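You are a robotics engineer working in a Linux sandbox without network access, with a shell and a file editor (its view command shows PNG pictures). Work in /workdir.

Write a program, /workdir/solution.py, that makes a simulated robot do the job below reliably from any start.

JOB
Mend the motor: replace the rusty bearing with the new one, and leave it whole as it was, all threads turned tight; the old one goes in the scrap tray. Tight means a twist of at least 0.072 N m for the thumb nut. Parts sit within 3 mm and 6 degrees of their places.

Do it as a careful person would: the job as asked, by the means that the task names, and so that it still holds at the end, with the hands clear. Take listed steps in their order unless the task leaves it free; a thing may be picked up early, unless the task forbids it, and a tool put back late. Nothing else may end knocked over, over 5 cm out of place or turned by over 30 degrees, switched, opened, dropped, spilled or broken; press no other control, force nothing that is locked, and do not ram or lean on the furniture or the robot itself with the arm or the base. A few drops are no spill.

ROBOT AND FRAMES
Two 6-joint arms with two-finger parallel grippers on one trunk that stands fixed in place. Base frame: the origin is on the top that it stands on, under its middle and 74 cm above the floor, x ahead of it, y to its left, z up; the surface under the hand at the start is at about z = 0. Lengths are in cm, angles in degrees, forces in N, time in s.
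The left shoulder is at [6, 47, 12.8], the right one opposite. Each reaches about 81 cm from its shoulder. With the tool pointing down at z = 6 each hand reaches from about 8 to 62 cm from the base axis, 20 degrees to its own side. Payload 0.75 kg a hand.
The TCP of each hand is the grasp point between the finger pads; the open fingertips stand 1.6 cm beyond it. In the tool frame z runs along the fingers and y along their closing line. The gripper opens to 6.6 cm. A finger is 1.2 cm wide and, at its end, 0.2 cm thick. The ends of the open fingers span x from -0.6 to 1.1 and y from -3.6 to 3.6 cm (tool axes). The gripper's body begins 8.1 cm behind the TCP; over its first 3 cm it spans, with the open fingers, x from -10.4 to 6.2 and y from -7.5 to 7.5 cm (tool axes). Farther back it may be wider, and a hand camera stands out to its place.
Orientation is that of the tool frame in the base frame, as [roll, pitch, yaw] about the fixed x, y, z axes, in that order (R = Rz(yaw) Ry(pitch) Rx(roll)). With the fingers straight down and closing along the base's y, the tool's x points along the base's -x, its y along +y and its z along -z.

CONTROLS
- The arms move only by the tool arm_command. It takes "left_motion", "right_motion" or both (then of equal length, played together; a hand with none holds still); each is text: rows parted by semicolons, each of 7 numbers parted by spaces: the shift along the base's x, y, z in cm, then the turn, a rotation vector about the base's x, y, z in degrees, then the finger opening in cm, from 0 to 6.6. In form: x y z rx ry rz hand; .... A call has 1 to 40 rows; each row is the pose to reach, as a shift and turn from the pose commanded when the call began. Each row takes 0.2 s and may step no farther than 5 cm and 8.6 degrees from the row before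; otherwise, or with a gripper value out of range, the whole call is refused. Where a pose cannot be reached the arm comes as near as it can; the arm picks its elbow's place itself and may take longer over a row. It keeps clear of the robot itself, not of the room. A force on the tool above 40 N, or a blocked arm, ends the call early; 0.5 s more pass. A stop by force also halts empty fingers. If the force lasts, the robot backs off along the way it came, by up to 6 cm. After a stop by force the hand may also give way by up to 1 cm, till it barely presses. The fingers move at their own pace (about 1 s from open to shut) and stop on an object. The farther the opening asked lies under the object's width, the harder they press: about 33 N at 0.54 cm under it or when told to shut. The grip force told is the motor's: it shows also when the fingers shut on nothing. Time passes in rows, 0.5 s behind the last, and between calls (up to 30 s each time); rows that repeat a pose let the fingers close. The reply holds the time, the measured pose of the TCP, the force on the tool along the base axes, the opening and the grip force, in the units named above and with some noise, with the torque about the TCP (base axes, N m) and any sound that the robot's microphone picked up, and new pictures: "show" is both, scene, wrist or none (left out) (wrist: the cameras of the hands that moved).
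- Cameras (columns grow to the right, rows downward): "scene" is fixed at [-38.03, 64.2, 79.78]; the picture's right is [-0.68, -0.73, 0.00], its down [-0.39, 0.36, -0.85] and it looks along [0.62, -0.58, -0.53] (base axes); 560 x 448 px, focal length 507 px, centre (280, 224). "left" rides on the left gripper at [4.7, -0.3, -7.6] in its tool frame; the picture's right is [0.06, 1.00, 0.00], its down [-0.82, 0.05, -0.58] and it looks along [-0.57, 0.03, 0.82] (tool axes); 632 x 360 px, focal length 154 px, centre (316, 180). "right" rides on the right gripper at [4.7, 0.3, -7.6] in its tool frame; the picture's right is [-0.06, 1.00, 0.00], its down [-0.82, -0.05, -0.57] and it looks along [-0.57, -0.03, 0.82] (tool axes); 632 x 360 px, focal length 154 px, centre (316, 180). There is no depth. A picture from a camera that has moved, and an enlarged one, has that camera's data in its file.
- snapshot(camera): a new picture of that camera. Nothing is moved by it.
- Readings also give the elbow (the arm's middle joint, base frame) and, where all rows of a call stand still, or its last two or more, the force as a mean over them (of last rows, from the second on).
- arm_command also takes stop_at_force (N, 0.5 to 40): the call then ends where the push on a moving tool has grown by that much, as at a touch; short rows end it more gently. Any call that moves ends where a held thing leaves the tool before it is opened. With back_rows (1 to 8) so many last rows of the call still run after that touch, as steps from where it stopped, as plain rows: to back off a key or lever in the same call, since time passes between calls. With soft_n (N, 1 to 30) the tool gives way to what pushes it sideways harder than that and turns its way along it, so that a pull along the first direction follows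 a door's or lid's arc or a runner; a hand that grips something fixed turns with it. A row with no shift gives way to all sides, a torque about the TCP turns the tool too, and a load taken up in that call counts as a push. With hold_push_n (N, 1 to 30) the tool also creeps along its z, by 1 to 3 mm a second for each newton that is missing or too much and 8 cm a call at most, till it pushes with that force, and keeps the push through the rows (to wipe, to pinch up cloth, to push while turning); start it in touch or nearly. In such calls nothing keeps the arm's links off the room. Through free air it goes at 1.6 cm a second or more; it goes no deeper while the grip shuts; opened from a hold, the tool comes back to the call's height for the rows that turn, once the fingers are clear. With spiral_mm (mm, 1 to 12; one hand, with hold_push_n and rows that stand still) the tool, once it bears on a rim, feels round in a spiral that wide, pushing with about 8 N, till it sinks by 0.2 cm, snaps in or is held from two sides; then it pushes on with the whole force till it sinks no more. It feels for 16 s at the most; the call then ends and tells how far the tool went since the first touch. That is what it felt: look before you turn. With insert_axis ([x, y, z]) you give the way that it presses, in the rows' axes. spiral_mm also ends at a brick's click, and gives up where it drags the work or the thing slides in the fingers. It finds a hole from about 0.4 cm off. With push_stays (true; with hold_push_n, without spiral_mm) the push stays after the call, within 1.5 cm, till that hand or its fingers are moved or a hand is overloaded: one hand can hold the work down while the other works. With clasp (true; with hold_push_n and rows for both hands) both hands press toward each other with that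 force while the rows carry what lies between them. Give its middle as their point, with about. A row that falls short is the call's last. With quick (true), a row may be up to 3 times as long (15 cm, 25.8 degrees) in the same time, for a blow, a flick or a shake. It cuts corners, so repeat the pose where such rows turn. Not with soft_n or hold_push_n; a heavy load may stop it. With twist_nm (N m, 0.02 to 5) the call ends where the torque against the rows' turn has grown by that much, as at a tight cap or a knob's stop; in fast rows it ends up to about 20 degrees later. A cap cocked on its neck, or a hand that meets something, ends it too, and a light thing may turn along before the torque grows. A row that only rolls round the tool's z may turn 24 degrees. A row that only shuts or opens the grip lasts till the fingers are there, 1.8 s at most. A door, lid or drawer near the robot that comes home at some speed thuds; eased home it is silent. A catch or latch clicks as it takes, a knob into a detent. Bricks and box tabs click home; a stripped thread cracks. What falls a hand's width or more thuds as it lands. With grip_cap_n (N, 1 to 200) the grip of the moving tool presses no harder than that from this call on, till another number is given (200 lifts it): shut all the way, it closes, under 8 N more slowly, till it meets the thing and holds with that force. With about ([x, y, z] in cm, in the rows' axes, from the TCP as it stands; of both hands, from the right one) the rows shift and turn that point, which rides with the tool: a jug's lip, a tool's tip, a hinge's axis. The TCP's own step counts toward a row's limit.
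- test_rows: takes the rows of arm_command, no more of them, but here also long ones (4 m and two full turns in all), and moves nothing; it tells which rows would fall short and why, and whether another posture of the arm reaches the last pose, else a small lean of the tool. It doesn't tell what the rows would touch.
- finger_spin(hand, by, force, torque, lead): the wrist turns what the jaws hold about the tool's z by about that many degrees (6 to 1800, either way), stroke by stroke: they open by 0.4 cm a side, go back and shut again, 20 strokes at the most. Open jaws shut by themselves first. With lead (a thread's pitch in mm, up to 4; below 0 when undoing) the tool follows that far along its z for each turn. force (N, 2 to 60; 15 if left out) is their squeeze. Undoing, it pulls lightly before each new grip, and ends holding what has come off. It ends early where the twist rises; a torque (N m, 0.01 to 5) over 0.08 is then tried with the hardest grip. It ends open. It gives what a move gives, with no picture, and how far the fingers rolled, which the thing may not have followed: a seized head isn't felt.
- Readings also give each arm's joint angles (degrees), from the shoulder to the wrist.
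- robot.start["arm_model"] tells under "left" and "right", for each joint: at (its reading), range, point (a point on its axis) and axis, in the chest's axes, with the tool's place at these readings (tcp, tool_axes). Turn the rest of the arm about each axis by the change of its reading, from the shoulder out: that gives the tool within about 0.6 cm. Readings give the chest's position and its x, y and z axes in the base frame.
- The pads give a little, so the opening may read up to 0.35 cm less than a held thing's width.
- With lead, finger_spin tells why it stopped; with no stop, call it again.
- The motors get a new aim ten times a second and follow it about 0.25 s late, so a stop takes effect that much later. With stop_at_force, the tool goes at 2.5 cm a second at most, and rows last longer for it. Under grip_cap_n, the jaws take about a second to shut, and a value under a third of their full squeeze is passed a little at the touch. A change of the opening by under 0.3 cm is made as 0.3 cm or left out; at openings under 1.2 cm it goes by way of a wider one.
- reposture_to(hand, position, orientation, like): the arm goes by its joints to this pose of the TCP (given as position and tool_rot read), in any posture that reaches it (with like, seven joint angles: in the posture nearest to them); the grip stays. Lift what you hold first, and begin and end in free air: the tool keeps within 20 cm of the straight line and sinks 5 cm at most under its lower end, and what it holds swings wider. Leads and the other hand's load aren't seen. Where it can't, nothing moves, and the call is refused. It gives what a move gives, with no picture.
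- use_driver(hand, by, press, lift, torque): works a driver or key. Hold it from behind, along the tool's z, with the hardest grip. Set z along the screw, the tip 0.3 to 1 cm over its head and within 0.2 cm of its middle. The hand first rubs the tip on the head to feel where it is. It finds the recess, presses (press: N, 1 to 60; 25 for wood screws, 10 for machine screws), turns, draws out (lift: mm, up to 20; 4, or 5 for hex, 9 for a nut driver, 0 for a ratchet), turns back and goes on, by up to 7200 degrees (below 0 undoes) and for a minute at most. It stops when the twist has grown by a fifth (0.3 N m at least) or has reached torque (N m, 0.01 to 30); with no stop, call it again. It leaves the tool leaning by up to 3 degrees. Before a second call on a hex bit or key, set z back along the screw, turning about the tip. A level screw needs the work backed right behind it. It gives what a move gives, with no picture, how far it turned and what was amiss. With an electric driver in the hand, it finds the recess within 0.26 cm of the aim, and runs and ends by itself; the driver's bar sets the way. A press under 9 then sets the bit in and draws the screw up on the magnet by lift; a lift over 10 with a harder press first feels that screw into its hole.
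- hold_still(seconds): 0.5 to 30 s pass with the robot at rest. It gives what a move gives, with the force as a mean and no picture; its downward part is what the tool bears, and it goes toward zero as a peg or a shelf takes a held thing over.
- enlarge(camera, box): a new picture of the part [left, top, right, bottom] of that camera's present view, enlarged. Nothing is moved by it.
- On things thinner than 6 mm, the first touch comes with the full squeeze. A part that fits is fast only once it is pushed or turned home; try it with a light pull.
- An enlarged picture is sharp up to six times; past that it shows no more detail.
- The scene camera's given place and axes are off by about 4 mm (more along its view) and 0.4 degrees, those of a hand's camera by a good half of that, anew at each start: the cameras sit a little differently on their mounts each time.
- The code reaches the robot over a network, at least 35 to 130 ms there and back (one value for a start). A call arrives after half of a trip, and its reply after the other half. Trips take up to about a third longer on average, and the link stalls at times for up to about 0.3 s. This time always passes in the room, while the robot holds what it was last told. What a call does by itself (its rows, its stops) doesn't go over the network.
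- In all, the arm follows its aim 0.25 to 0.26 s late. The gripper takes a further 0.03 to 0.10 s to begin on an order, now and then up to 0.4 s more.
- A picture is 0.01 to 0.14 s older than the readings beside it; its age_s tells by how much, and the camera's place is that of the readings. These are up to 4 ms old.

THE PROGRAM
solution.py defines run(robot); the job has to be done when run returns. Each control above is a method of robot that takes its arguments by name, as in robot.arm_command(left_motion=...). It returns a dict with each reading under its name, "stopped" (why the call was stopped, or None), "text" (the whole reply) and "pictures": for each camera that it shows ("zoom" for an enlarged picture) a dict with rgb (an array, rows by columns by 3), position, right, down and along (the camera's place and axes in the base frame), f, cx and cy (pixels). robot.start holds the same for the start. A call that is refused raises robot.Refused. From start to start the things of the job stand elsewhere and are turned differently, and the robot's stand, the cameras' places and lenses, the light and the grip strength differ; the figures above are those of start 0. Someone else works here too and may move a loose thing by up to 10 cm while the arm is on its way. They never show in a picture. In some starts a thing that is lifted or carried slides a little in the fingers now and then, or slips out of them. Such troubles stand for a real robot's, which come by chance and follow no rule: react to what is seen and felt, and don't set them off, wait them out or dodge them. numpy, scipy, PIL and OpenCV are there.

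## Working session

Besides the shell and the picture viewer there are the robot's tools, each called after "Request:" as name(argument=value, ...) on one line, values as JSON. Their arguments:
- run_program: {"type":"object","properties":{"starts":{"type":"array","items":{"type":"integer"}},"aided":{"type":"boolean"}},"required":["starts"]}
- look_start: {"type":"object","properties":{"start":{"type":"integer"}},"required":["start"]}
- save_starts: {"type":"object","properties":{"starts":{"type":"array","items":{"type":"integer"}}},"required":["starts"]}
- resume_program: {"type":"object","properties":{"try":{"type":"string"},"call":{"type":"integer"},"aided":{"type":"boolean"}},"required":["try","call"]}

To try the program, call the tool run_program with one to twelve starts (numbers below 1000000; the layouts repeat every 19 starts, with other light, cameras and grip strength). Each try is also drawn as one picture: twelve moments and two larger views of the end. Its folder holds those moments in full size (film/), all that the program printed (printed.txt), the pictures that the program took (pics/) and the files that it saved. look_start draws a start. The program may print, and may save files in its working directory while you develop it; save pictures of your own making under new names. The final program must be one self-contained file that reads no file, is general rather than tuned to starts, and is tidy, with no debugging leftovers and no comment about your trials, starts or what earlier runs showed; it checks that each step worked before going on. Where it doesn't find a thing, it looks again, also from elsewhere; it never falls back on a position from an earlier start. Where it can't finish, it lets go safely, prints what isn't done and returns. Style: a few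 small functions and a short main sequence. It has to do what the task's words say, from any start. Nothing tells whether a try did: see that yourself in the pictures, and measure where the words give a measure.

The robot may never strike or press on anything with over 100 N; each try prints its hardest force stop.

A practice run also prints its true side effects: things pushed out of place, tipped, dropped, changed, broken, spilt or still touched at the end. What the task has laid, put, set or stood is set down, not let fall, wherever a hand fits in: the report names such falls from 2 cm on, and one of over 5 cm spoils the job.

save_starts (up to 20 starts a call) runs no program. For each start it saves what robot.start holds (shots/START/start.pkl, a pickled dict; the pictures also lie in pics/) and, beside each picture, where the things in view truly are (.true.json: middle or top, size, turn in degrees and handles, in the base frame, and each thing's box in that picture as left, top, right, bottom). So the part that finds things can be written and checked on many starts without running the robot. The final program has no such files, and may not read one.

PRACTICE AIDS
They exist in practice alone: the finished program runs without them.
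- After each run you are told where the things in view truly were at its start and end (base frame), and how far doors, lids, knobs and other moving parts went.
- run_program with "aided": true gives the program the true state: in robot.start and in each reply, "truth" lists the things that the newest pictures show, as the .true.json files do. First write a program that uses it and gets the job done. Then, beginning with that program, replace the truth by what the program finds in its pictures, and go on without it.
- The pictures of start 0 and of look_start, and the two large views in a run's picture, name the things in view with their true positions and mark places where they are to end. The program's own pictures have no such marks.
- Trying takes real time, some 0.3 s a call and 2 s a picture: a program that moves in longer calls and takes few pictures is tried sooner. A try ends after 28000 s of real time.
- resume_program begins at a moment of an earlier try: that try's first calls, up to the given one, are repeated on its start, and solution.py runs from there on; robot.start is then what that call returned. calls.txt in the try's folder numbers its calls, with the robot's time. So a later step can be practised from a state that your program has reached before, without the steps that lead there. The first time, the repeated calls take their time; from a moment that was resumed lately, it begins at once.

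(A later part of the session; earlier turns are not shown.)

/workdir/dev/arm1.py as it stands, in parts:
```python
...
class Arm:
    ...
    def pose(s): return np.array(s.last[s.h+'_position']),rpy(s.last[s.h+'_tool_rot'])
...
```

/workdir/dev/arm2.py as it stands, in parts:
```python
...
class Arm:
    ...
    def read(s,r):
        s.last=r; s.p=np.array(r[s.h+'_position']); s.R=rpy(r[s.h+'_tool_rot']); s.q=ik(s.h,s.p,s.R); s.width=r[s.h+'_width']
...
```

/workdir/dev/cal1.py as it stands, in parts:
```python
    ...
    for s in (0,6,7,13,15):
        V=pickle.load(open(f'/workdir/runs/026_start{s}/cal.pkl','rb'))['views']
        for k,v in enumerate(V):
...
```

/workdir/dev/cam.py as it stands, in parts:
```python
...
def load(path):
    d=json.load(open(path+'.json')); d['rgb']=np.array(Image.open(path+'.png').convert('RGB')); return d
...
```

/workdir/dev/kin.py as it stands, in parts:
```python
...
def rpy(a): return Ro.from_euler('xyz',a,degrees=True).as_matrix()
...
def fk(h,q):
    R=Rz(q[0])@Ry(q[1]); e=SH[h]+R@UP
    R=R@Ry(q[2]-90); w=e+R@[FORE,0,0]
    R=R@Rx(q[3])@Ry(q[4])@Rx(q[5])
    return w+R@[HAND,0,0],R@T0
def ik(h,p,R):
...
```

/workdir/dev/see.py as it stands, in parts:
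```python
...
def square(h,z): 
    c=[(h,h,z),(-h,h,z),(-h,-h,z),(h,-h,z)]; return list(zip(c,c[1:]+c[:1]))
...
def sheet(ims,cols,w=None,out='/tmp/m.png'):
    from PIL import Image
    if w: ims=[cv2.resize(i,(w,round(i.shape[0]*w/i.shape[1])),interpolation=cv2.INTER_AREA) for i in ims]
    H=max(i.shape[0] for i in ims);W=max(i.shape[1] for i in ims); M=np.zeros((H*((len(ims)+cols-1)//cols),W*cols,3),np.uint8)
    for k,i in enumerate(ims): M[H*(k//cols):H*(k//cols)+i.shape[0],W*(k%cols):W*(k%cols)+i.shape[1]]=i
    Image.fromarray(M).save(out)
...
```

```bash
cd /workdir/dev; ls /tmp/fits.pkl && python3 cal3.py | sed -n 1,24p | cut -c1-220; python3 - <<'E'
import pickle,numpy as np
np.set_printoptions(precision=2,suppress=True,linewidth=200)
for s in range(19):
    r=pickle.load(open(f'/workdir/shots/{s}/start.pkl','rb')); c=r['pictures']
    print(s,r['chest position'],r['arm_model']['left']['joints'][1]['point'] if 'joints' in r['arm_model']['left'] else '',np.array(c['scene']['position']),round(c['scene']['f']),round(c['left']['f'],1),round(c['right']['f'],1),r['left_position'],r['right_position'])
print(r.keys()); print(r['arm_model']['left'])
E
```

```text
/tmp/fits.pkl
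fits ok 0.63 [(0, 0, np.float64(0.68)), (0, 6, np.float64(0.51)), (0, 7, np.float64(0.69)), (0, 9, np.float64(0.65)), (0, 10, np.float64(0.52)), (0, 14, np.float64(0.28)), (0, 17, np.float64(0.48)), (0, 18, np.float64(0.
use (0, 0)
0 l 6 [-0.49  0.69 -0.49  2.32  1.07  0.59] [-0.1   0.22 -0.23]   top rms [0.04 0.15 0.15] rot [0.1  0.08 0.1 ]
0 r 5 [ 0.24 -0.72  0.62  2.21 -3.06  4.18] [ 0.46  0.3  -0.47]   top rms [0.08 0.02 0.06] rot [0.07 0.32 0.21]
6 l 7 [ 0.43  1.11 -1.87  0.04  3.34  1.35] [-0.11  0.3   0.06]   top rms [0.03 0.07 0.08] rot [0.11 0.08 0.15]
6 r 7 [ 0.46 -0.12 -0.52 -1.64  1.62  0.67] [-0.11 -0.31  0.24]   top rms [0.03 0.09 0.09] rot [0.18 0.18 0.19]
7 l 9 [ 0.31 -1.02  0.62 -2.44 -1.58  0.46] [ 0.33 -0.02 -0.06]   top rms [0.06 0.13 0.1 ] rot [0.16 0.33 4.41]
7 r 6 [-0.7   0.25 -1.03  0.98  2.52 -4.5 ] [0.01 0.01 0.01]   top rms [0.02 0.04 0.05] rot [0.07 0.08 0.24]
13 l 4 [-1.19  0.71 -1.22  2.78 -0.27 -1.84] [-0.02  0.04  0.09]   top rms [0.03 0.03 0.03] rot [0.1  0.09 0.14]
13 r 5 [ 0.92  0.4  -1.09 -2.35  0.88 -0.21] [0.04 0.24 0.04]   top rms [0.03 0.07 0.06] rot [0.08 0.06 0.12]
15 l 8 [-0.26 -0.13  0.58  0.76 -0.53 -2.2 ] [-0.02  0.37 -0.11]   top rms [0.06 0.14 0.07] rot [0.16 0.07 0.11]
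15 r 6 [ 0.98  1.03 -1.43 -3.52  1.56  2.09] [ 0.18 -0.22 -0.36]   top rms [0.03 0.05 0.05] rot [0.11 0.09 0.13]
use (1, 0)
0 l 6 [-0.45  1.84 -2.43  2.27  1.43  0.6 ] [ 0.03  0.2  -0.32] [-0.77  1.46 -0.96]  top rms [0.02 0.18 0.04] rot [0.13 0.09 0.12]
0 r 5 [ 0.24 -1.69  0.42  2.21 -3.02  4.18] [ 0.41  0.3  -0.38] [0.84 0.21 0.07]  top rms [0.09 0.03 0.04] rot [0.08 0.34 0.21]
6 l 7 [ 0.45  0.65 -1.65  0.01  2.88  1.33] [-0.16  0.29 -0.15] [ 0.25  0.47 -0.7 ]  top rms [0.03 0.05 0.07] rot [0.12 0.1  0.19]
6 r 7 [ 0.32  0.48 -3.28 -1.49  2.06  0.62] [-0.03 -0.21  0.29] [-0.34  2.26 -1.28]  top rms [0.05 0.08 0.05] rot [0.14 0.21 0.23]
7 l 9 [ 0.38 -0.22  1.59 -2.52 -1.62  0.51] [ 0.49 -0.06 -0.26] [-0.45 -1.1  -0.04]  top rms [0.04 0.13 0.1 ] rot [0.13 0.27 4.39]
7 r 6 [-0.72  0.21 -1.55  1.    2.45 -4.51] [-0.03  0.02 -0.01] [-0.06  0.69 -0.38]  top rms [0.02 0.04 0.04] rot [0.08 0.08 0.24]
13 l 4 [-1.2   0.71 -2.03  2.79 -0.25 -1.84] [-0.06  0.04  0.11] [-0.07  0.86 -0.35]  top rms [0.03 0.03 0.01] rot [0.08 0.1  0.15]
13 r 5 [ 0.94  0.09 -2.41 -2.35  0.84 -0.15] [-0.    0.24 -0.01] [ 0.23  1.5  -1.29]  top rms [0.01 0.02 0.02] rot [0.06 0.06 0.11]
15 l 8 [-0.25  0.07 -0.1   0.75 -0.46 -2.2 ] [ 0.01  0.36 -0.15] [-0.08  0.62 -0.61]  top rms [0.06 0.14 0.07] rot [0.18 0.1  0.11]
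15 r 6 [ 1.02  1.01 -2.63 -3.56  1.69  2.1 ] [ 0.1  -0.23 -0.2 ] [-0.19  1.15 -0.18]  top rms [0.03 0.04 0.04] rot [0.11 0.08 0.12]
use (1, 1)
0 [-0.0, 0.01, 12.8]  [-38.03  64.2   79.78] 507 154.1 154.1 [30.03, 46.97, 32.54] [27.57, -22.34, 32.57]
1 [-0.0, -0.0, 12.8]  [ -7.98  -2.   105.2 ] 615 154.1 154.1 [27.81, 8.5, 32.51] [30.76, -17.65, 32.47]
2 [-0.01, 0.01, 12.79]  [-42.86  62.94  37.73] 540 154.1 154.1 [28.03, 7.74, 32.53] [25.56, -13.77, 32.54]
3 [0.01, -0.01, 12.82]  [-45.91  91.95 135.3 ] 615 154.1 154.1 [27.97, 8.01, 32.44] [25.4, -14.1, 32.59]
4 [0.01, 0.0, 12.8]  [ -7.86 -39.74 136.09] 615 154.1 154.1 [27.7, 8.71, 32.52] [29.76, -19.35, 32.53]
5 [-0.0, 0.02, 12.8]  [ -3.35  -6.43 109.78] 566 154.1 154.1 [27.39, 9.79, 32.47] [25.51, -13.92, 32.48]
6 [0.0, 0.0, 12.8]  [ -2.75   1.19 109.83] 564 154.1 154.1 [30.06, 47.01, 32.51] [30.67, -17.81, 32.51]
7 [0.02, 0.01, 12.8]  [-19.2   42.7   84.54] 615 154.1 154.1 [25.57, 13.86, 32.6] [28.09, -7.62, 32.44]
8 [-0.0, 0.0, 12.79]  [-12.98  56.43  96.2 ] 573 154.1 154.1 [30.07, 46.98, 34.51] [28.84, -20.69, 34.83]
9 [0.01, -0.01, 12.81]  [-55.69  80.09  71.36] 615 154.1 154.1 [27.56, 9.24, 32.51] [26.33, -12.33, 32.49]
10 [-0.01, 0.03, 12.79]  [ -9.5    7.41 105.13] 527 154.1 154.1 [30.01, 47.05, 32.59] [28.21, -21.47, 32.52]
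11 [-0.0, -0.01, 12.8]  [-33.14  30.73  90.66] 540 154.1 154.1 [27.32, 9.91, 32.49] [26.07, -12.7, 32.42]
12 [-0.02, 0.0, 12.8]  [ -1.95   2.87 110.96] 438 154.1 154.1 [30.02, 46.94, 32.57] [30.08, -18.77, 32.6]
13 [0.0, 0.01, 12.8]  [  7.8   -5.68 108.01] 495 154.1 154.1 [27.16, 10.32, 32.51] [26.2, -12.56, 32.49]
14 [-0.01, -0.02, 12.81]  [-40.82  53.4   37.07] 577 154.1 154.1 [26.62, 11.63, 32.45] [30.53, -18.14, 32.62]
15 [-0.01, -0.01, 12.78]  [-16.05  12.4  107.44] 576 154.1 154.1 [30.04, 46.97, 32.56] [28.78, -20.65, 32.53]
16 [0.0, 0.01, 12.79]  [  2.03  15.17 104.24] 615 154.1 154.1 [27.17, 10.29, 32.55] [27.76, -8.6, 32.51]
17 [-0.0, 0.01, 12.8]  [-22.72  52.35  98.9 ] 615 154.1 154.1 [30.04, 47.0, 32.5] [25.64, -13.55, 32.46]
18 [0.01, 0.0, 12.79]  [15.33 78.85 41.13] 563 154.1 154.1 [25.76, 13.42, 32.54] [26.34, -12.08, 32.52]
dict_keys(['stopped', 'text', 'time', 'left_position', 'left_tool_rot', 'left_contact_force', 'left_wrist_torque', 'left_width', 'left_grasp_force', 'left_joint angles', 'left_elbow', 'right_position', 'right_tool_rot', 'right_contact_force', 'right_wrist_torque', 'right_width', 'right_grasp_force', 'right_joint angles', 'right_elbow', 'chest position', 'chest axes', 'pictures', 'arm_model'])
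{'at': [59.56, 10.66, 0.01, 57.18, -0.03, 112.81, 59.51], 'range': [[-175.0, 175.0], [-104.0, 70.0], [0.0, 0.0], [2.0, 178.0], [-175.0, 175.0], [-105.0, 126.0], [-175.0, 175.0]], 'point': [[6.0, 47.0, -4.8], [6.0, 47.0, 0.0], [6.0, 47.0, 0.0], [11.78, 37.17, 28.38], [21.16, 21.2, 35.93], [25.85, 13.22, 39.7], [25.8, 13.32, 29.23]], 'axis': [[0.0, 0.0, -1.0], [0.8622, 0.5066, 0.0], [0.0, 0.0, 0.0], [0.8622, 0.5066, 0.0], [-0.4692, 0.7985, -0.3772], [0.8621, 0.5068, 0.0005], [0.0053, -0.01, 0.9999]], 'slides': [False, False, False, False, False, False, False], 'tcp': [25.75, 13.42, 19.73], 'tool_axes': [[-1.0, -0.0002, 0.0045], [-0.0002, 1.0, 0.01], [-0.0045, 0.01, -0.9999]]}
```

```bash
cd /workdir/dev; cat > /tmp/a.py <<'E'
import pickle,sys,json
sys.path.insert(0,'/workdir/dev')
from see import *
def classes(rgb):
    h,s,v=cv2.cvtColor(cv2.GaussianBlur(rgb,(0,0),.7).astype(np.float32)/255,cv2.COLOR_RGB2HSV).transpose(2,0,1)
    return dict(green=(h>68)&(h<165)&(s>.12)&(v>.22),blue=(h>190)&(h<235)&(s>.42)&(v>.12),red=((h>345)|(h<14))&(s>.5)&(v>.2),gold=(h>28)&(h<58)&(s>.62)&(v>.25),
      pale=(s<.36)&(v>.4)&((h<68)|(s<.12)),dark=(v<.3)&(s<.45))
col=dict(green=(0,200,0),blue=(0,80,255),red=(255,0,0),gold=(255,220,0),pale=(255,255,255),dark=(70,0,70))
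ims=[]
for s in (1,2,4,8,9,13,14,18):
    r=pickle.load(open(f'/workdir/shots/{s}/start.pkl','rb')); c=r['pictures']
    for k in ('scene','right'):
        im=c[k]['rgb']; o=np.zeros_like(im)+110
        for n,m in classes(im).items(): o[m]=col[n]
        ims+=[cv2.resize(im,(400,260),interpolation=cv2.INTER_AREA),cv2.resize(o,(400,260),interpolation=cv2.INTER_AREA)]
sheet(ims,4)
E
python3 /tmp/a.py
```

```text
(no output)
```

View /tmp/m.png

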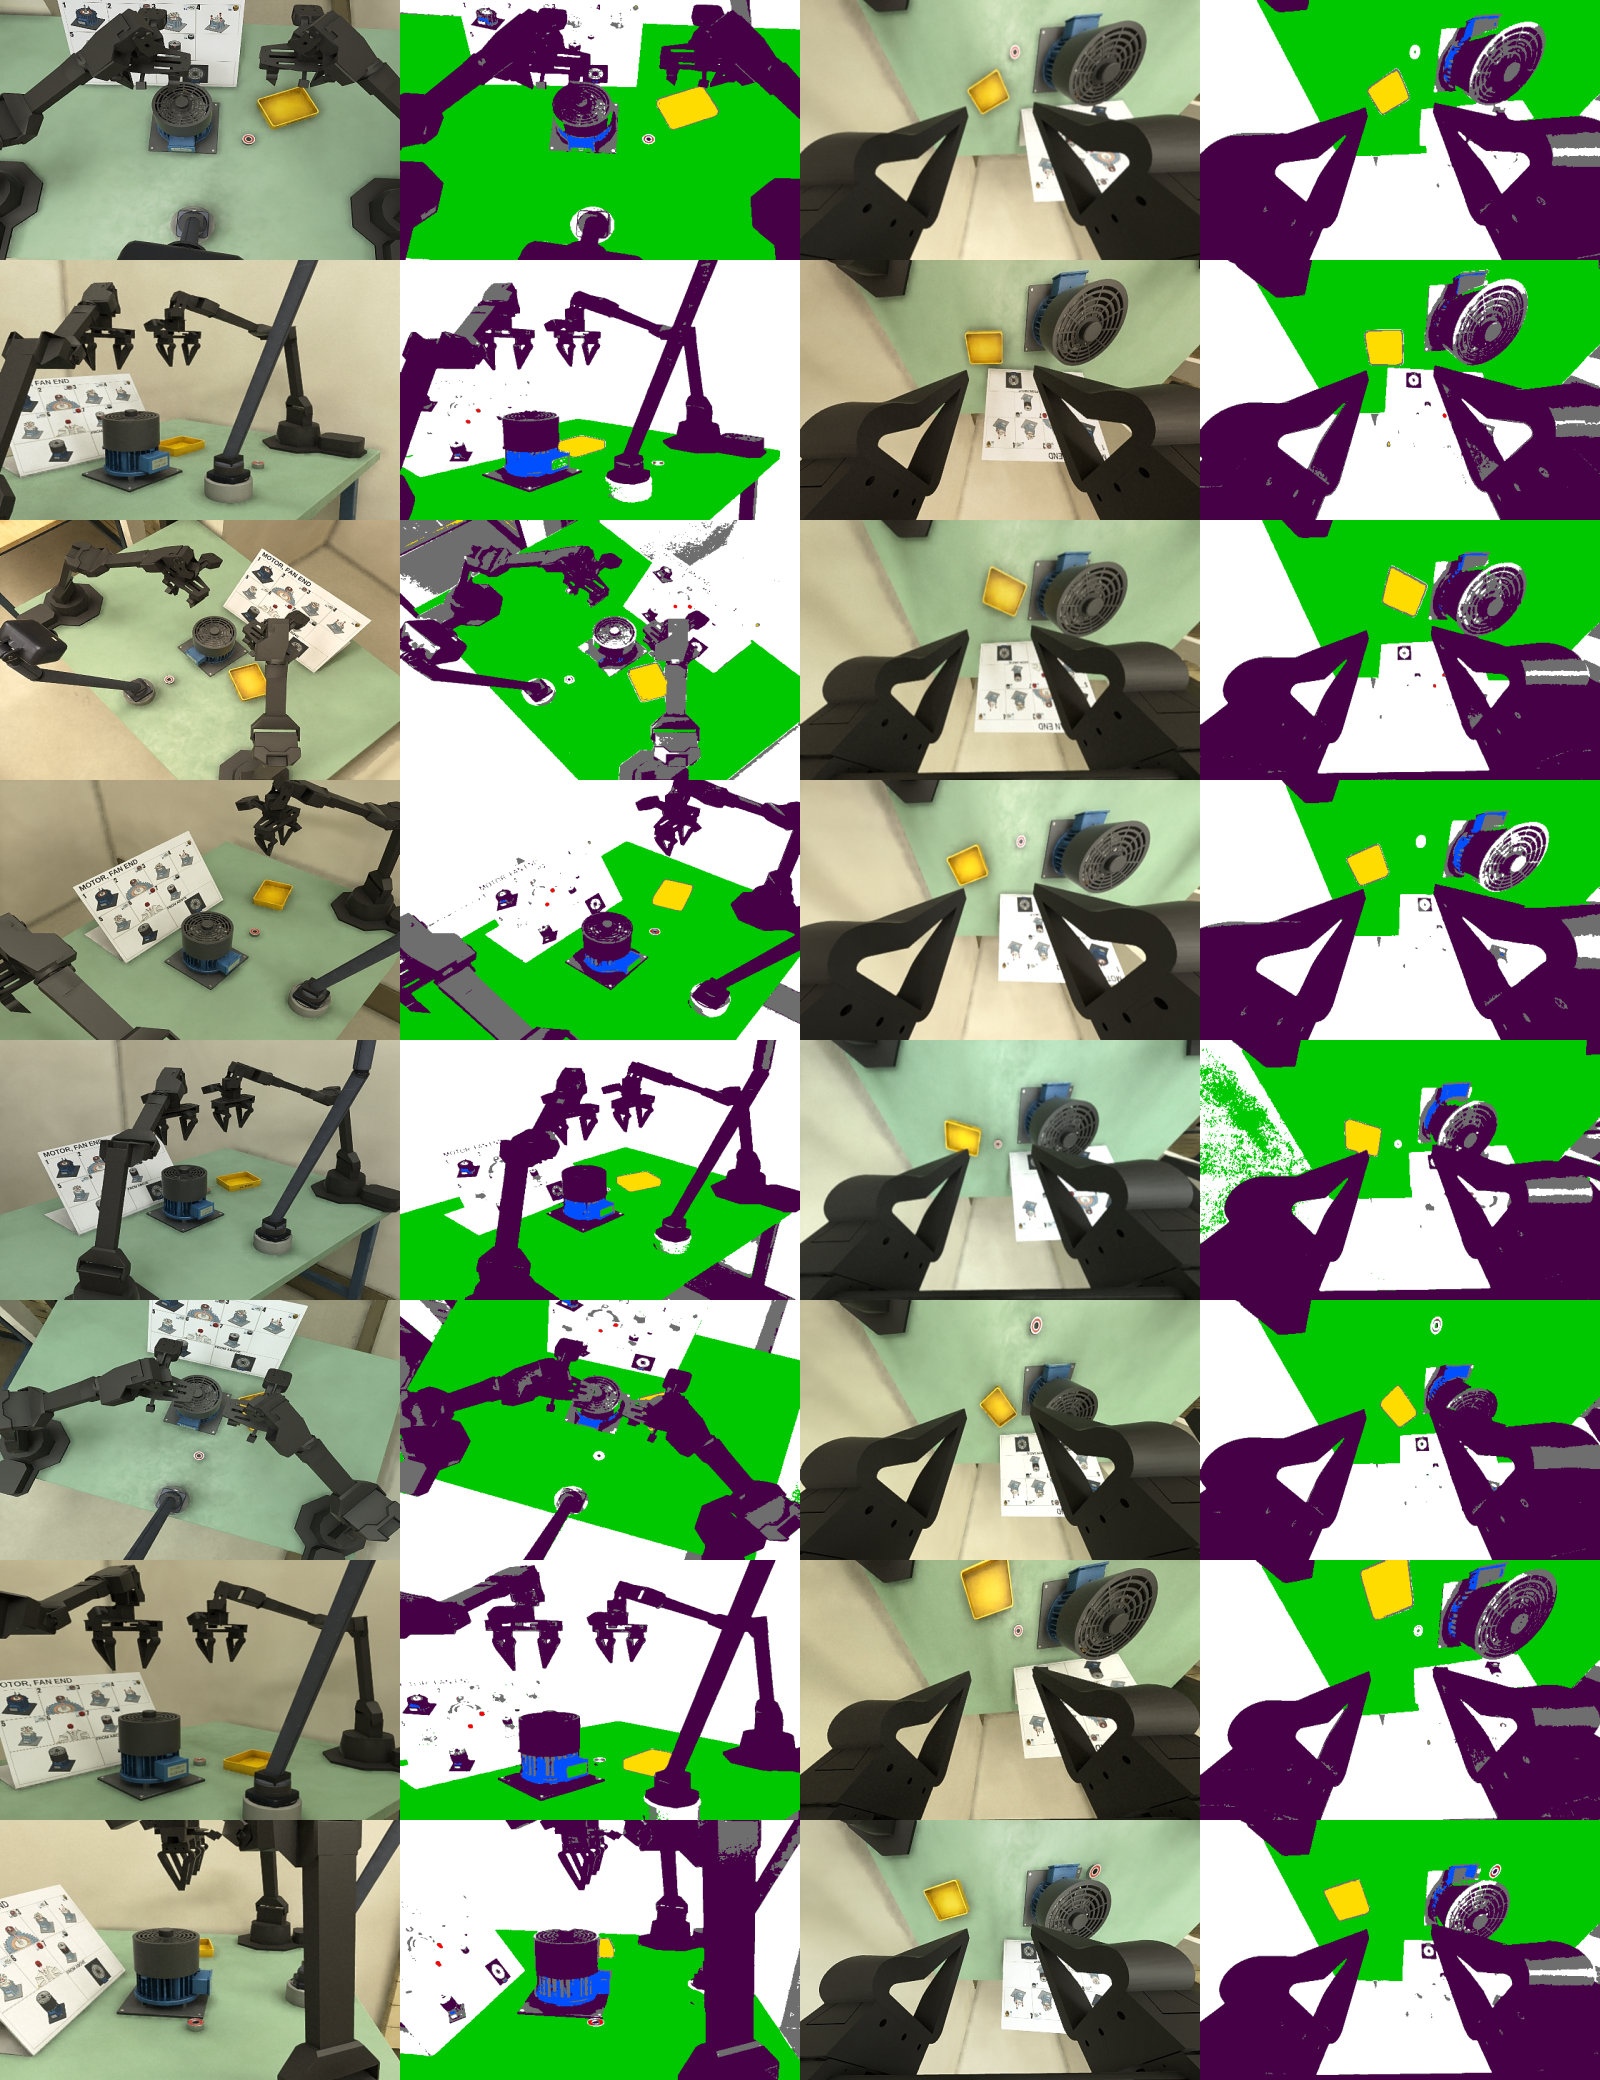

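```bash
mkdir -p /workdir/src && cd /workdir/src && cat > 1_geometry.py <<'E'
"""Replaces the rusty bearing of the motor and puts the motor together again.

Lengths are in cm, angles in degrees, forces in N. The parts are found by fitting their outlines to the
pictures of the hand cameras; the same fit, on the whole motor, calibrates the arms.
"""
import cv2
import numpy as np
from scipy.ndimage import distance_transform_edt, maximum_filter
from scipy.optimize import least_squares
from scipy.spatial.transform import Rotation

X, Y, Z = np.eye(3)
norm = np.linalg.norm


class Trouble(Exception):
    """A step did not work."""


# ---------------------------------------------------------------- geometry

def rotation(vector):
    return Rotation.from_rotvec(vector, degrees=True).as_matrix()


def rotvec(R):
    return Rotation.from_matrix(R).as_rotvec(degrees=True)


def unit(v):
    return v / norm(v, axis=-1, keepdims=True)


def heading(v):
    return np.degrees(np.arctan2(v[1], v[0]))


def circle(radius, z, count):
    a = np.linspace(0, 2 * np.pi, count, endpoint=False)
    return np.c_[radius * np.cos(a), radius * np.sin(a), np.full(count, z)]


def pointing_down(yaw, lean=0):
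    """The tool with its camera looking along yaw and its fingers leaning that way."""
    return rotation(yaw * Z) @ rotation((180 - lean) * Y)


class Pose:
    def __init__(self, p=(0, 0, 0), R=np.eye(3)):
        self.p, self.R = np.array(p, float), R

    def __call__(self, points):
        return np.asarray(points) @ self.R.T + self.p

    def __matmul__(self, other):
        return Pose(self(other.p), self.R @ other.R)

    def inverse(self):
        return Pose(-self.p @ self.R, self.R.T)

    def moved(self, shift=0, turn=(0, 0, 0)):
        return Pose(self.p + shift, rotation(turn) @ self.R)

    def tilt(self):
        return np.degrees(np.arccos(np.clip(self.R[2, 2], -1, 1)))

    def upright(self, z=None):
        return Pose([*self.p[:2], self.p[2] if z is None else z], rotation(heading(self.R[:, 0]) * Z))


E
cat > 2_vision.py <<'E'
# ---------------------------------------------------------------- vision

class Shape:
    """The look of a thing, with its origin at the middle of its foot.

    rounds: cylinders (radius, bottom, top); boxes: (x from, x to, half width, bottom, top, turn about z);
    rings: further circles (x, y, radius, height); lines: further edges (from, to);
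    bulk: cylinders (x, y, radius, bottom, top) that hide edges but show none;
    paint: circles (colour, radius, height) on which that colour shows; symmetry: its period about z, 0 if round.
    """

    def __init__(self, rounds=(), boxes=(), rings=(), lines=(), bulk=(), paint=(), symmetry=0):
        self.rounds, self.boxes, self.paint, self.symmetry = rounds, boxes, list(paint), symmetry
        self.rings = [*rings, *[(0, 0, r, z) for r, *ends in rounds for z in ends]]
        self.solids = [*bulk, *[(0, 0, *each) for each in rounds]]
        self.lines = [np.array(each, float) for each in lines]
        for x0, x1, y, *ends, turn in boxes:
            for z in ends:
                corners = np.array([(x0, -y, z), (x1, -y, z), (x1, y, z), (x0, y, z)]) @ rotation(turn * Z).T
                self.lines += [corners[[k - 1, k]] for k in range(4)]
        rims = np.vstack([*self.lines, *[circle(r, z, 8) + (x, y, 0) for x, y, r, z in self.rings]])
        self.radius, self.height = norm(rims[:, :2], axis=1).max(), rims[:, 2].max()

    def outline(self, eye, gap):
        """Points on the edges that show from the eye, and the edges' directions there."""
        points, tangents, lines = [], [], list(self.lines)
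        for x, y, r, z in self.rings:
            ring = circle(1, 0, max(12, int(2 * np.pi * r / gap)))
            points.append(r * ring + (x, y, z))
            tangents.append(np.cross(Z, ring))
        for r, bottom, top in self.rounds:
            if norm(eye[:2]) > 1.3 * r:
                for side in (-1, 1):
                    flank = r * rotation((heading(eye) + side * np.degrees(np.arccos(r / norm(eye[:2])))) * Z) @ X
                    lines.append([flank + bottom * Z, flank + top * Z])
        for a, b in lines:
            count = max(1, int(norm(b - a) / gap))
            points.append(a + (b - a) * (np.arange(count)[:, None] + .5) / count)
            tangents.append(np.tile(unit(b - a), (count, 1)))
        points, tangents = np.vstack(points), np.vstack(tangents)
        seen = ~self.hides(points, eye)
        return points[seen], tangents[seen]

    def hides(self, points, eye):
        ray, hidden, skin = eye - points + 1e-9, np.zeros(len(points), bool), .01
        for x, y, r, bottom, top in self.solids:
            span = np.sort(np.clip(([bottom + skin, top - skin] - points[:, 2:]) / ray[:, 2:], 0, 1))
            flat = points[:, :2] - (x, y)
            nearest = np.clip(-(flat * ray[:, :2]).sum(1) / (ray[:, :2] ** 2).sum(1), *span.T)
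            hidden |= (span[:, 0] < span[:, 1]) & (norm(flat + nearest[:, None] * ray[:, :2], axis=1) < r - skin)
        for x0, x1, y, bottom, top, turn in self.boxes:
            R = rotation(turn * Z)
            walls = np.array([[(x0 + skin, skin - y, bottom + skin)], [(x1 - skin, y - skin, top - skin)]])
            enter, leave = np.sort((walls - points @ R) / (ray @ R), axis=0)
            hidden |= np.maximum(enter.max(1), 0) < np.minimum(leave.min(1), 1)
        return hidden


def colour_masks(rgb):
    hue, sat, val = cv2.cvtColor(cv2.blur(rgb, (2, 2)).astype(np.float32) / 255, cv2.COLOR_RGB2HSV).transpose(2, 0, 1)
    table = (hue > 68) & (hue < 165) & (sat > .12) & (val > .2)
    if table.any():
        table &= (sat > .6 * np.median(sat[table])) & (val > .5 * np.median(val[table]))
    masks = dict(table=table, thing=~table, red=((hue > 335) | (hue < 22)) & (sat > .3),
                 gold=(hue > 26) & (hue < 60) & (sat > .55), pale=(sat < .42) & (val > .25) & ~table,
                 dark=(sat < .45) & (val < .55) & ~table)
    return {name: mask.astype(np.float32) for name, mask in masks.items()}


def camera_pose(picture):
    return Pose(picture['position'], np.array([picture['right'], picture['down'], picture['along']]).T)


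class View:
    """A picture taken from a known pose; hulls are point sets whose convex hulls block the sight."""

    def __init__(self, picture, camera, hulls=()):
        self.rgb, self.camera, self.f = picture['rgb'], camera, picture['f']
        self.centre = np.array([picture['cx'], picture['cy']]) - .5
        self.colours = colour_masks(self.rgb)
        self.image = cv2.GaussianBlur(16 * np.sqrt(self.rgb.astype(np.float32) + 6), (0, 0), .8)
        blocked = np.zeros(self.rgb.shape[:2], np.uint8)
        for hull in hulls:
            cv2.fillConvexPoly(blocked, cv2.convexHull(self.project(hull).astype(np.int32)), 1)
        self.free = 1 - cv2.dilate(blocked, np.ones((7, 7), np.uint8)).astype(np.float32)
        gx, gy = cv2.Sobel(self.image, -1, 1, 0) / 8, cv2.Sobel(self.image, -1, 0, 1) / 8
        directions = np.dstack([(gx * gx - gy * gy).sum(2), 2 * (gx * gy).sum(2)])
        self.grain = cv2.GaussianBlur(directions * (self.free / ((gx * gx + gy * gy).sum(2) + 12))[..., None], (0, 0), 2)

    def project(self, points):
        local = (points - self.camera.p) @ self.camera.R
        return self.centre + self.f * local[..., :2] / np.maximum(local[..., 2:], .1)

    def pixel_size(self, point):
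        return max((point - self.camera.p) @ self.camera.R[:, 2], 1) / self.f

    def edges(self, shape, pose, pixels_apart):
        """Outline points of the shape, their pixels and the outline's normals in the picture."""
        points, tangents = shape.outline(pose.inverse()(self.camera.p), pixels_apart * self.pixel_size(pose.p))
        pixels = self.project(pose(points))
        along = self.project(pose(points + 1e-3 * tangents)) - pixels
        keep = norm(along, axis=1) > .4 * np.median(norm(along, axis=1))
        return points[keep], pixels[keep], unit(along[keep])[:, ::-1] * (1, -1)

    def painted(self, paint, pose, shifts=np.zeros((1, 3))):
        """For each shift of the pose, how well the least fitting circle of paint shows its colour."""
        shares = [np.ones(len(shifts))]
        for colour, radius, z in paint:
            pixels = self.project(pose(circle(radius, z, 12)) + shifts[:, None])
            free = sample(self.free, pixels)
            shares.append((sample(self.colours[colour], pixels) * free).sum(1) / np.maximum(free.sum(1), 3))
        return np.min(shares, axis=0)


def sample(image, pixels):
    rows = np.array_split(pixels.astype(np.float32), len(pixels) // 30000 + 1)
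    return np.concatenate([cv2.remap(image, part[..., 0], part[..., 1], cv2.INTER_LINEAR) for part in rows])


def search(view, shape, pose, span, depths=(0,), turns=(0,), paint=(), avoid=()):
    """Slides the shape level by up to span; gives the pose that fits the picture best, and its score."""
    step = max(2.5 * view.pixel_size(pose.p), span / 150)
    ticks = np.arange(-(span // step), span // step + 1) * step
    grid = np.stack(np.meshgrid(ticks, ticks, [0]), -1).reshape(-1, 3)
    grid = grid[norm(grid, axis=1) <= span]
    for place in avoid:
        grid = grid[norm((pose.p + grid - place)[:, :2], axis=1) > shape.radius]
    best = pose, 0
    for depth in depths if len(grid) else ():
        start = pose.moved(depth * unit(pose.p - view.camera.p))
        colour = view.painted([*shape.paint, *paint], start, grid)
        likely = np.argsort(-colour, kind='stable')[:5000]
        for turn in turns:
            trial = start.moved(turn=turn * Z)
            points, _, n = view.edges(shape, trial.moved(grid[likely[0]] if span > 15 else 0), 8)
            grain = sample(view.grain, view.project(trial(points) + grid[likely, None]))
            score = (grain * np.c_[n[:, 0] ** 2 - n[:, 1] ** 2, 2 * n[:, 0] * n[:, 1]]).sum(2).mean(1)
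            score *= .2 + .8 * colour[likely]
            if score.max() > best[1]:
                best = trial.moved(grid[likely[score.argmax()]]), score.max()
    return best


def nearest_edges(view, pixels, normals, reach):
    """Along each normal: the distance to the likeliest edge, its weight, and whether the sight is free."""
    steps = np.arange(-reach - 1, reach + 1.1, .5)
    line = pixels[:, None] + normals[:, None] * steps[:, None]
    profile = sum(sample(view.image, line + k * normals[:, None, ::-1] * (1, -1)) for k in (-1.2, 0, 1.2)) / 3
    slope, steps = norm(profile[:, 2:] - profile[:, :-2], axis=2), steps[2:-2]
    a, b, c = slope[:, :-2], slope[:, 1:-1], slope[:, 2:]
    peak = (b >= a) & (b > c)
    pick = np.arange(len(pixels)), (np.sqrt(b) * peak * np.exp(-(steps / reach) ** 2)).argmax(1)
    distance = steps[pick[1]] + np.clip(.25 * (a - c)[pick] / np.minimum((a - 2 * b + c)[pick], -1e-6), -.5, .5)
    free = sample(view.free, line[:, [0, -1]]).min(1) > .99
    return distance, free * peak[pick] * np.clip(b[pick] / 8, 0, 1) ** 2, free


def refine(view, shape, pose, slack, reaches=(8, 6, 4, 3, 2, 2)):
    """Pulls the outline onto the picture's edges; slack is how freely it shifts along and turns about each axis.

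    Gives the pose and the share of the outline that lies on edges.
    """
    def posed(x):
        return pose.moved(x[:3], x[3:])

    x, prior = np.zeros(6), np.diag(1 / np.square(slack))
    for reach in reaches:
        points, pixels, normals = view.edges(shape, posed(x), 4)
        distance, weight, free = nearest_edges(view, pixels, normals, reach)
        J = np.stack([((view.project(posed(x + d)(points)) - pixels) * normals).sum(1) / 1e-3
                      for d in 1e-3 * np.eye(6)], 1)
        change = np.zeros(6)
        for _ in range(6):
            w = weight / (1 + (3 * (distance - J @ change) / reach) ** 2) ** 2 / 4
            change = np.linalg.solve(J.T @ (J * w[:, None]) + prior, J.T @ (w * distance) - prior @ x)
        x = x + change
    fitting = (abs(distance - J @ change) < 1) & (weight > .1)
    return posed(x), fitting.sum() / max(free.sum(), .4 * len(points))


E
cat > /workdir/dev/tips.py <<'E'
import pickle,sys
exec(open('/workdir/src/1_geometry.py').read()); exec(open('/workdir/src/2_vision.py').read())
import kin; from see import sheet
np.set_printoptions(precision=2,suppress=True,linewidth=200)
def fingertips(w,g):
    L=[]
    for s in (-1,1):
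        A,B=(g['xa'],s*w/2,1.64),(g['xb'],s*w/2,1.64); A2=(g['xa'],s*(w/2+g['t']),1.64)
        L+=[(A,B),(B,(g['xc'],s*w/2,0)),(A,A2),(A2,(g['xd'],s*(w/2+g['yd']),0.6))]
    return Shape(lines=L)
g=dict(xa=.77,xb=-.21,t=.2,xc=-1.1,xd=1.2,yd=.55)
ims=[]
for s in (0,6,7,13,15):
    for v in pickle.load(open(f'/workdir/runs/026_start{s}/cal.pkl','rb'))['views']:
        if 'tips' not in v: continue
        mount=Pose(*kin.fk(v['h'],v['q'])).inverse()@camera_pose(v['zoom'])
        view=View(v['tips'],mount); sh=fingertips(v['w'],g)
        p,sc=search(view,sh,Pose(),.7,depths=(-.4,-.2,0,.2,.4)); p,sc2=refine(view,sh,p,[.3,.3,.3,.3,.3,.3])
        print(s,v['h'],mount.p,rotvec(mount.R),v['w'],p.p,rotvec(p.R),round(sc,2),round(sc2,2))
        im=view.rgb.copy()
        for u in view.edges(sh,p,6)[1]: cv2.circle(im,tuple(np.round(u).astype(int)),1,(0,255,255),-1)
        ims.append(im)
sheet(ims[:6],2)
E
cd /workdir/dev; python3 tips.py
```

```text
0 left [ 4.72 -0.4  -7.72] [-28.01 -26.41  83.63] 6.59 [-0.3  -0.47  0.29] [-0.02 -0.02  0.02] 0.24 0.32
0 right [ 4.78  0.17 -7.69] [-26.7  -28.33  90.34] 6.59 [ 0.12 -0.05  0.4 ] [ 0.03  0.   -0.04] 0.33 0.38
6 left [ 4.74 -0.39 -7.7 ] [-27.92 -26.21  83.62] 6.59 [ 0.18 -0.12  0.14] [-0.01  0.01 -0.04] 0.25 0.4
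6 right [ 4.79  0.19 -7.67] [-27.   -28.45  90.23] 6.59 [-0.07  0.02 -0.02] [-0.01  0.01  0.05] 0.29 0.41
7 left [ 4.73 -0.38 -7.73] [-28.05 -26.3   83.58] 6.6 [-0.12  0.03 -0.14] [ 0.    0.01 -0.03] 0.27 0.31
7 right [ 4.78  0.23 -7.61] [-26.89 -28.55  90.21] 6.6 [ 0.27 -0.29 -0.03] [ 0.01  0.01 -0.01] 0.29 0.34
13 left [ 4.69 -0.35 -7.71] [-27.78 -25.94  83.73] 6.59 [ 0.35 -0.07 -0.28] [-0.01  0.02  0.02] 0.27 0.37
13 right [ 4.76  0.19 -7.64] [-26.97 -28.37  90.27] 6.59 [ 0.12 -0.28 -0.14] [-0.02  0.01  0.07] 0.28 0.34
15 left [ 4.76 -0.38 -7.74] [-28.01 -26.33  83.66] 6.6 [-0.11 -0.66  0.36] [-0.    0.01 -0.01] 0.22 0.28
15 right [ 4.79  0.13 -7.69] [-26.76 -28.53  90.38] 6.6 [-0.03 -0.04  0.06] [-0.    0.    0.04] 0.27 0.33
```

View /tmp/m.png

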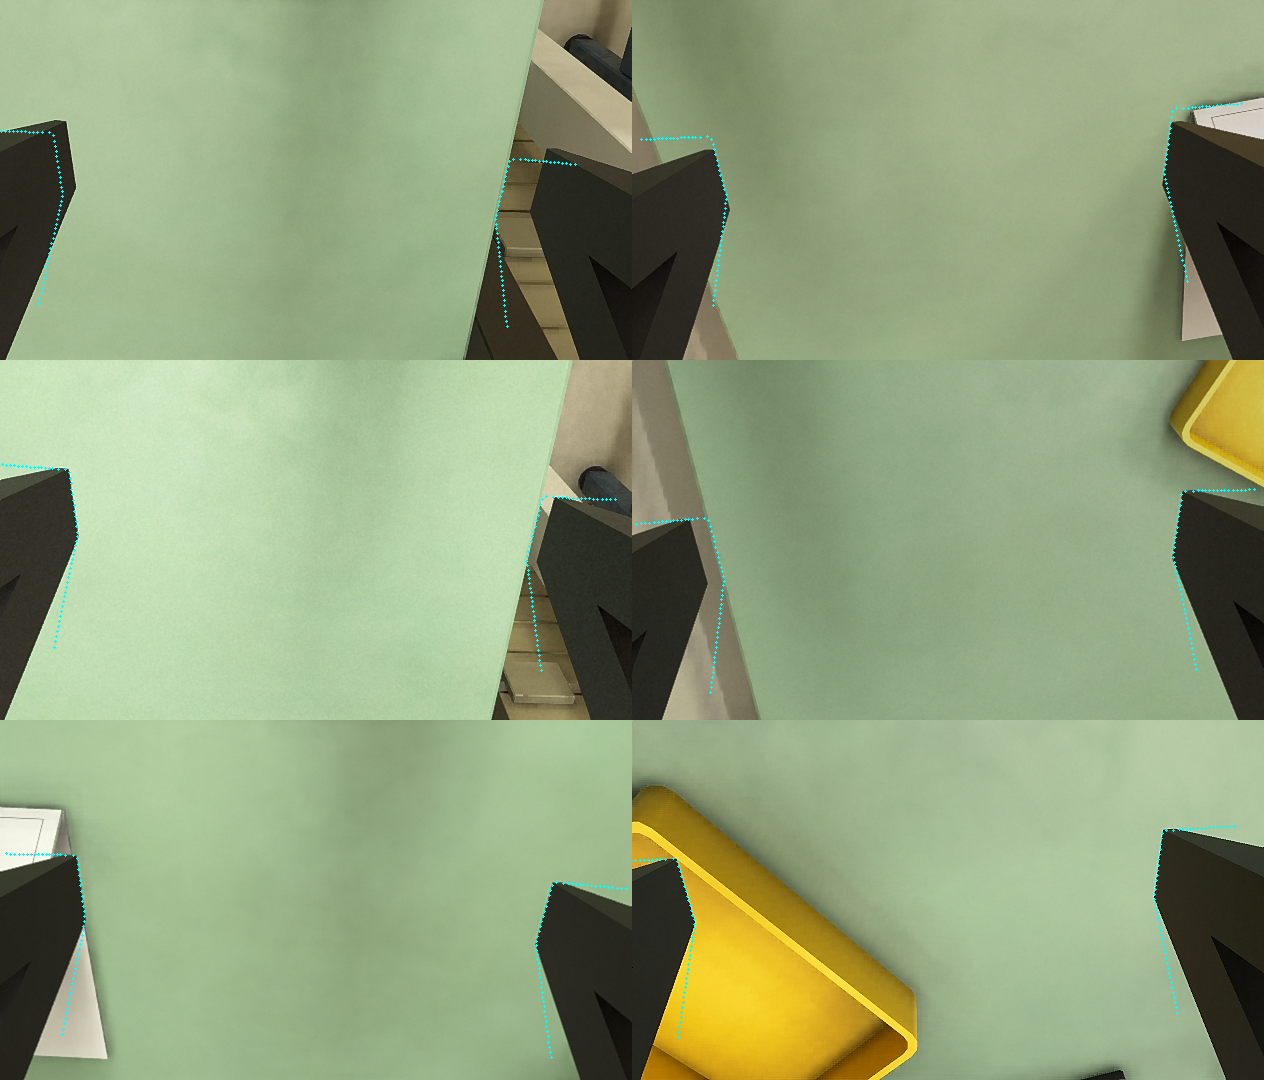

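```bash
cd /workdir/dev; cat > /tmp/a.py <<'E'
import pickle,sys
sys.path.insert(0,'/workdir/dev')
exec(open('/workdir/src/1_geometry.py').read()); exec(open('/workdir/src/2_vision.py').read())
import kin
np.set_printoptions(precision=2,suppress=True,linewidth=200)
for s in (0,7):
    D=pickle.load(open(f'/workdir/runs/026_start{s}/cal.pkl','rb')); st=D['start']
    M={h:Pose(st[h+'_position'],kin.rpy(st[h+'_tool_rot'])).inverse()@camera_pose(st['pictures'][h]) for h in ('left','right')}
    for h in M: print(h,M[h].p,rotvec(M[h].R),st['pictures'][h].keys())
    for v in D['views'][:12]:
        T=Pose(*kin.fk(v['h'],v['q'])); a=camera_pose(v['full'])@M[v['h']].inverse(); b=camera_pose(v['zoom'])@M[v['h']].inverse()
        print(v['h'],a.p-T.p,b.p-a.p,kin.ik(v['h'],b.p,b.R)-v['q'])
for s in range(0,19,3):
    st=pickle.load(open(f'/workdir/shots/{s}/start.pkl','rb'))
    for h in ('left','right'):
        m=Pose(st[h+'_position'],kin.rpy(st[h+'_tool_rot'])).inverse()@camera_pose(st['pictures'][h]); print(s,h,m.p,rotvec(m.R))
E
python3 /tmp/a.py
```

```text
left [ 4.74 -0.47 -7.62] [-28.05 -26.52  83.69] dict_keys(['position', 'right', 'down', 'along', 'f', 'cx', 'cy', 'age_s', 'rgb'])
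right [ 4.78  0.23 -7.6 ] [-26.84 -28.51  90.2 ] dict_keys(['position', 'right', 'down', 'along', 'f', 'cx', 'cy', 'age_s', 'rgb'])
left [ 0.02 -0.03 -0.05] [ 0.   -0.02 -0.01] [-0.06  0.08  0.06  0.02 -0.12  0.08]
left [-0.01 -0.06 -0.03] [-0.04 -0.06  0.  ] [-0.15  0.32 -0.37  0.03  0.23 -0.1 ]
left [ 0.06 -0.   -0.02] [ 0.03 -0.01  0.  ] [ 0.07  0.06 -0.04  0.04 -0.1   0.12]
left [-0.02 -0.   -0.02] [-0.   -0.01  0.  ] [-0.03  0.    0.05  0.02 -0.05 -0.09]
left [ 0.03  0.02 -0.05] [-0.   -0.   -0.01] [ 0.12 -0.09  0.27 -0.2  -0.27  0.22]
left [-0.01 -0.   -0.01] [-0.    0.   -0.01] [-0.02  0.05 -0.04  0.03  0.08 -0.11]
left [0.01 0.07 0.  ] [-0.  0. -0.] [ 0.04 -0.13  0.2   0.01 -0.04  0.02]
left [ 0.    0.08 -0.04] [-0.01  0.03 -0.02] [ 0.02 -0.18  0.32  0.06 -0.14  0.01]
left [ 0.02  0.01 -0.05] [-0.   -0.   -0.01] [ 0.14  0.05  0.08 -0.11 -0.1   0.15]
left [0.05 0.02 0.05] [0.02 0.01 0.04] [ 0.13  0.16 -0.31  0.06  0.23  0.05]
right [-0.02  0.03  0.01] [-0.    0.01  0.  ] [ 0.1   0.02 -0.04 -0.01  0.03  0.08]
right [-0.    0.07  0.05] [ 0.    0.06 -0.01] [ 0.06  0.3  -0.47  0.02  0.18  0.07]
left [ 4.78 -0.47 -7.59] [-28.18 -26.44  83.68] dict_keys(['position', 'right', 'down', 'along', 'f', 'cx', 'cy', 'age_s', 'rgb'])
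right [ 4.8   0.22 -7.59] [-26.85 -28.48  90.27] dict_keys(['position', 'right', 'down', 'along', 'f', 'cx', 'cy', 'age_s', 'rgb'])
left [ 0.04 -0.11  0.05] [ 0.   -0.02 -0.01] [-0.16  0.35 -0.39  0.04  0.18  0.03]
left [ 0.02 -0.1   0.04] [-0.   -0.04  0.01] [ 0.01  0.44 -0.7  -0.09  0.36 -0.03]
left [ 0.04 -0.05 -0.01] [ 0.02  0.   -0.  ] [ 0.03  0.35 -0.52  0.02  0.34  0.06]
left [-0.01  0.03  0.01] [-0.  0.  0.] [ 0.03 -0.11  0.14 -0.09 -0.09 -0.1 ]
left [0.02 0.01 0.02] [-0.   -0.   -0.01] [ 0.12  0.04 -0.09 -0.21  0.11  0.19]
left [0.03 0.01 0.02] [-0.    0.03  0.  ] [ 0.09  0.1  -0.2  -0.09  0.32  0.05]
left [ 0.02 -0.02  0.05] [-0. -0. -0.] [ 0.03  0.31 -0.54 -0.04  0.53  0.03]
left [-0.02  0.06  0.01] [-0.01  0.04 -0.02] [ 0.02 -0.16  0.2  -0.02 -0.01  0.02]
left [0.04 0.03 0.03] [-0.01  0.03 -0.  ] [ 0.3  -0.12  0.02 -0.26  0.11  0.4 ]
left [0.1  0.02 0.1 ] [0.   0.   0.02] [ 0.16  0.27 -0.47  0.03  0.36  0.04]
right [-0.03  0.08  0.01] [-0.02  0.04  0.  ] [ 0.26 -0.07  0.05 -0.01 -0.26  0.  ]
right [-0.03  0.09  0.03] [-0.01  0.04 -0.  ] [ 0.12  0.21 -0.34 -0.03  0.04  0.09]
0 left [ 4.74 -0.47 -7.62] [-28.05 -26.52  83.69]
0 right [ 4.78  0.23 -7.6 ] [-26.84 -28.51  90.2 ]
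3 left [ 4.74 -0.45 -7.61] [-28.05 -26.41  83.74]
3 right [ 4.78  0.22 -7.57] [-26.89 -28.47  90.38]
6 left [ 4.75 -0.49 -7.58] [-28.18 -26.34  83.67]
6 right [ 4.78  0.24 -7.61] [-26.91 -28.45  90.29]
9 left [ 4.76 -0.44 -7.62] [-28.06 -26.48  83.5 ]
9 right [ 4.79  0.26 -7.6 ] [-26.96 -28.57  90.14]
12 left [ 4.75 -0.45 -7.59] [-28.06 -26.44  83.58]
12 right [ 4.76  0.25 -7.6 ] [-26.9  -28.58  90.13]
15 left [ 4.75 -0.45 -7.6 ] [-28.07 -26.44  83.72]
15 right [ 4.79  0.23 -7.61] [-26.87 -28.52  90.29]
18 left [ 4.76 -0.46 -7.6 ] [-28.08 -26.53  83.53]
18 right [ 4.77  0.22 -7.6 ] [-26.81 -28.55  90.14]
```

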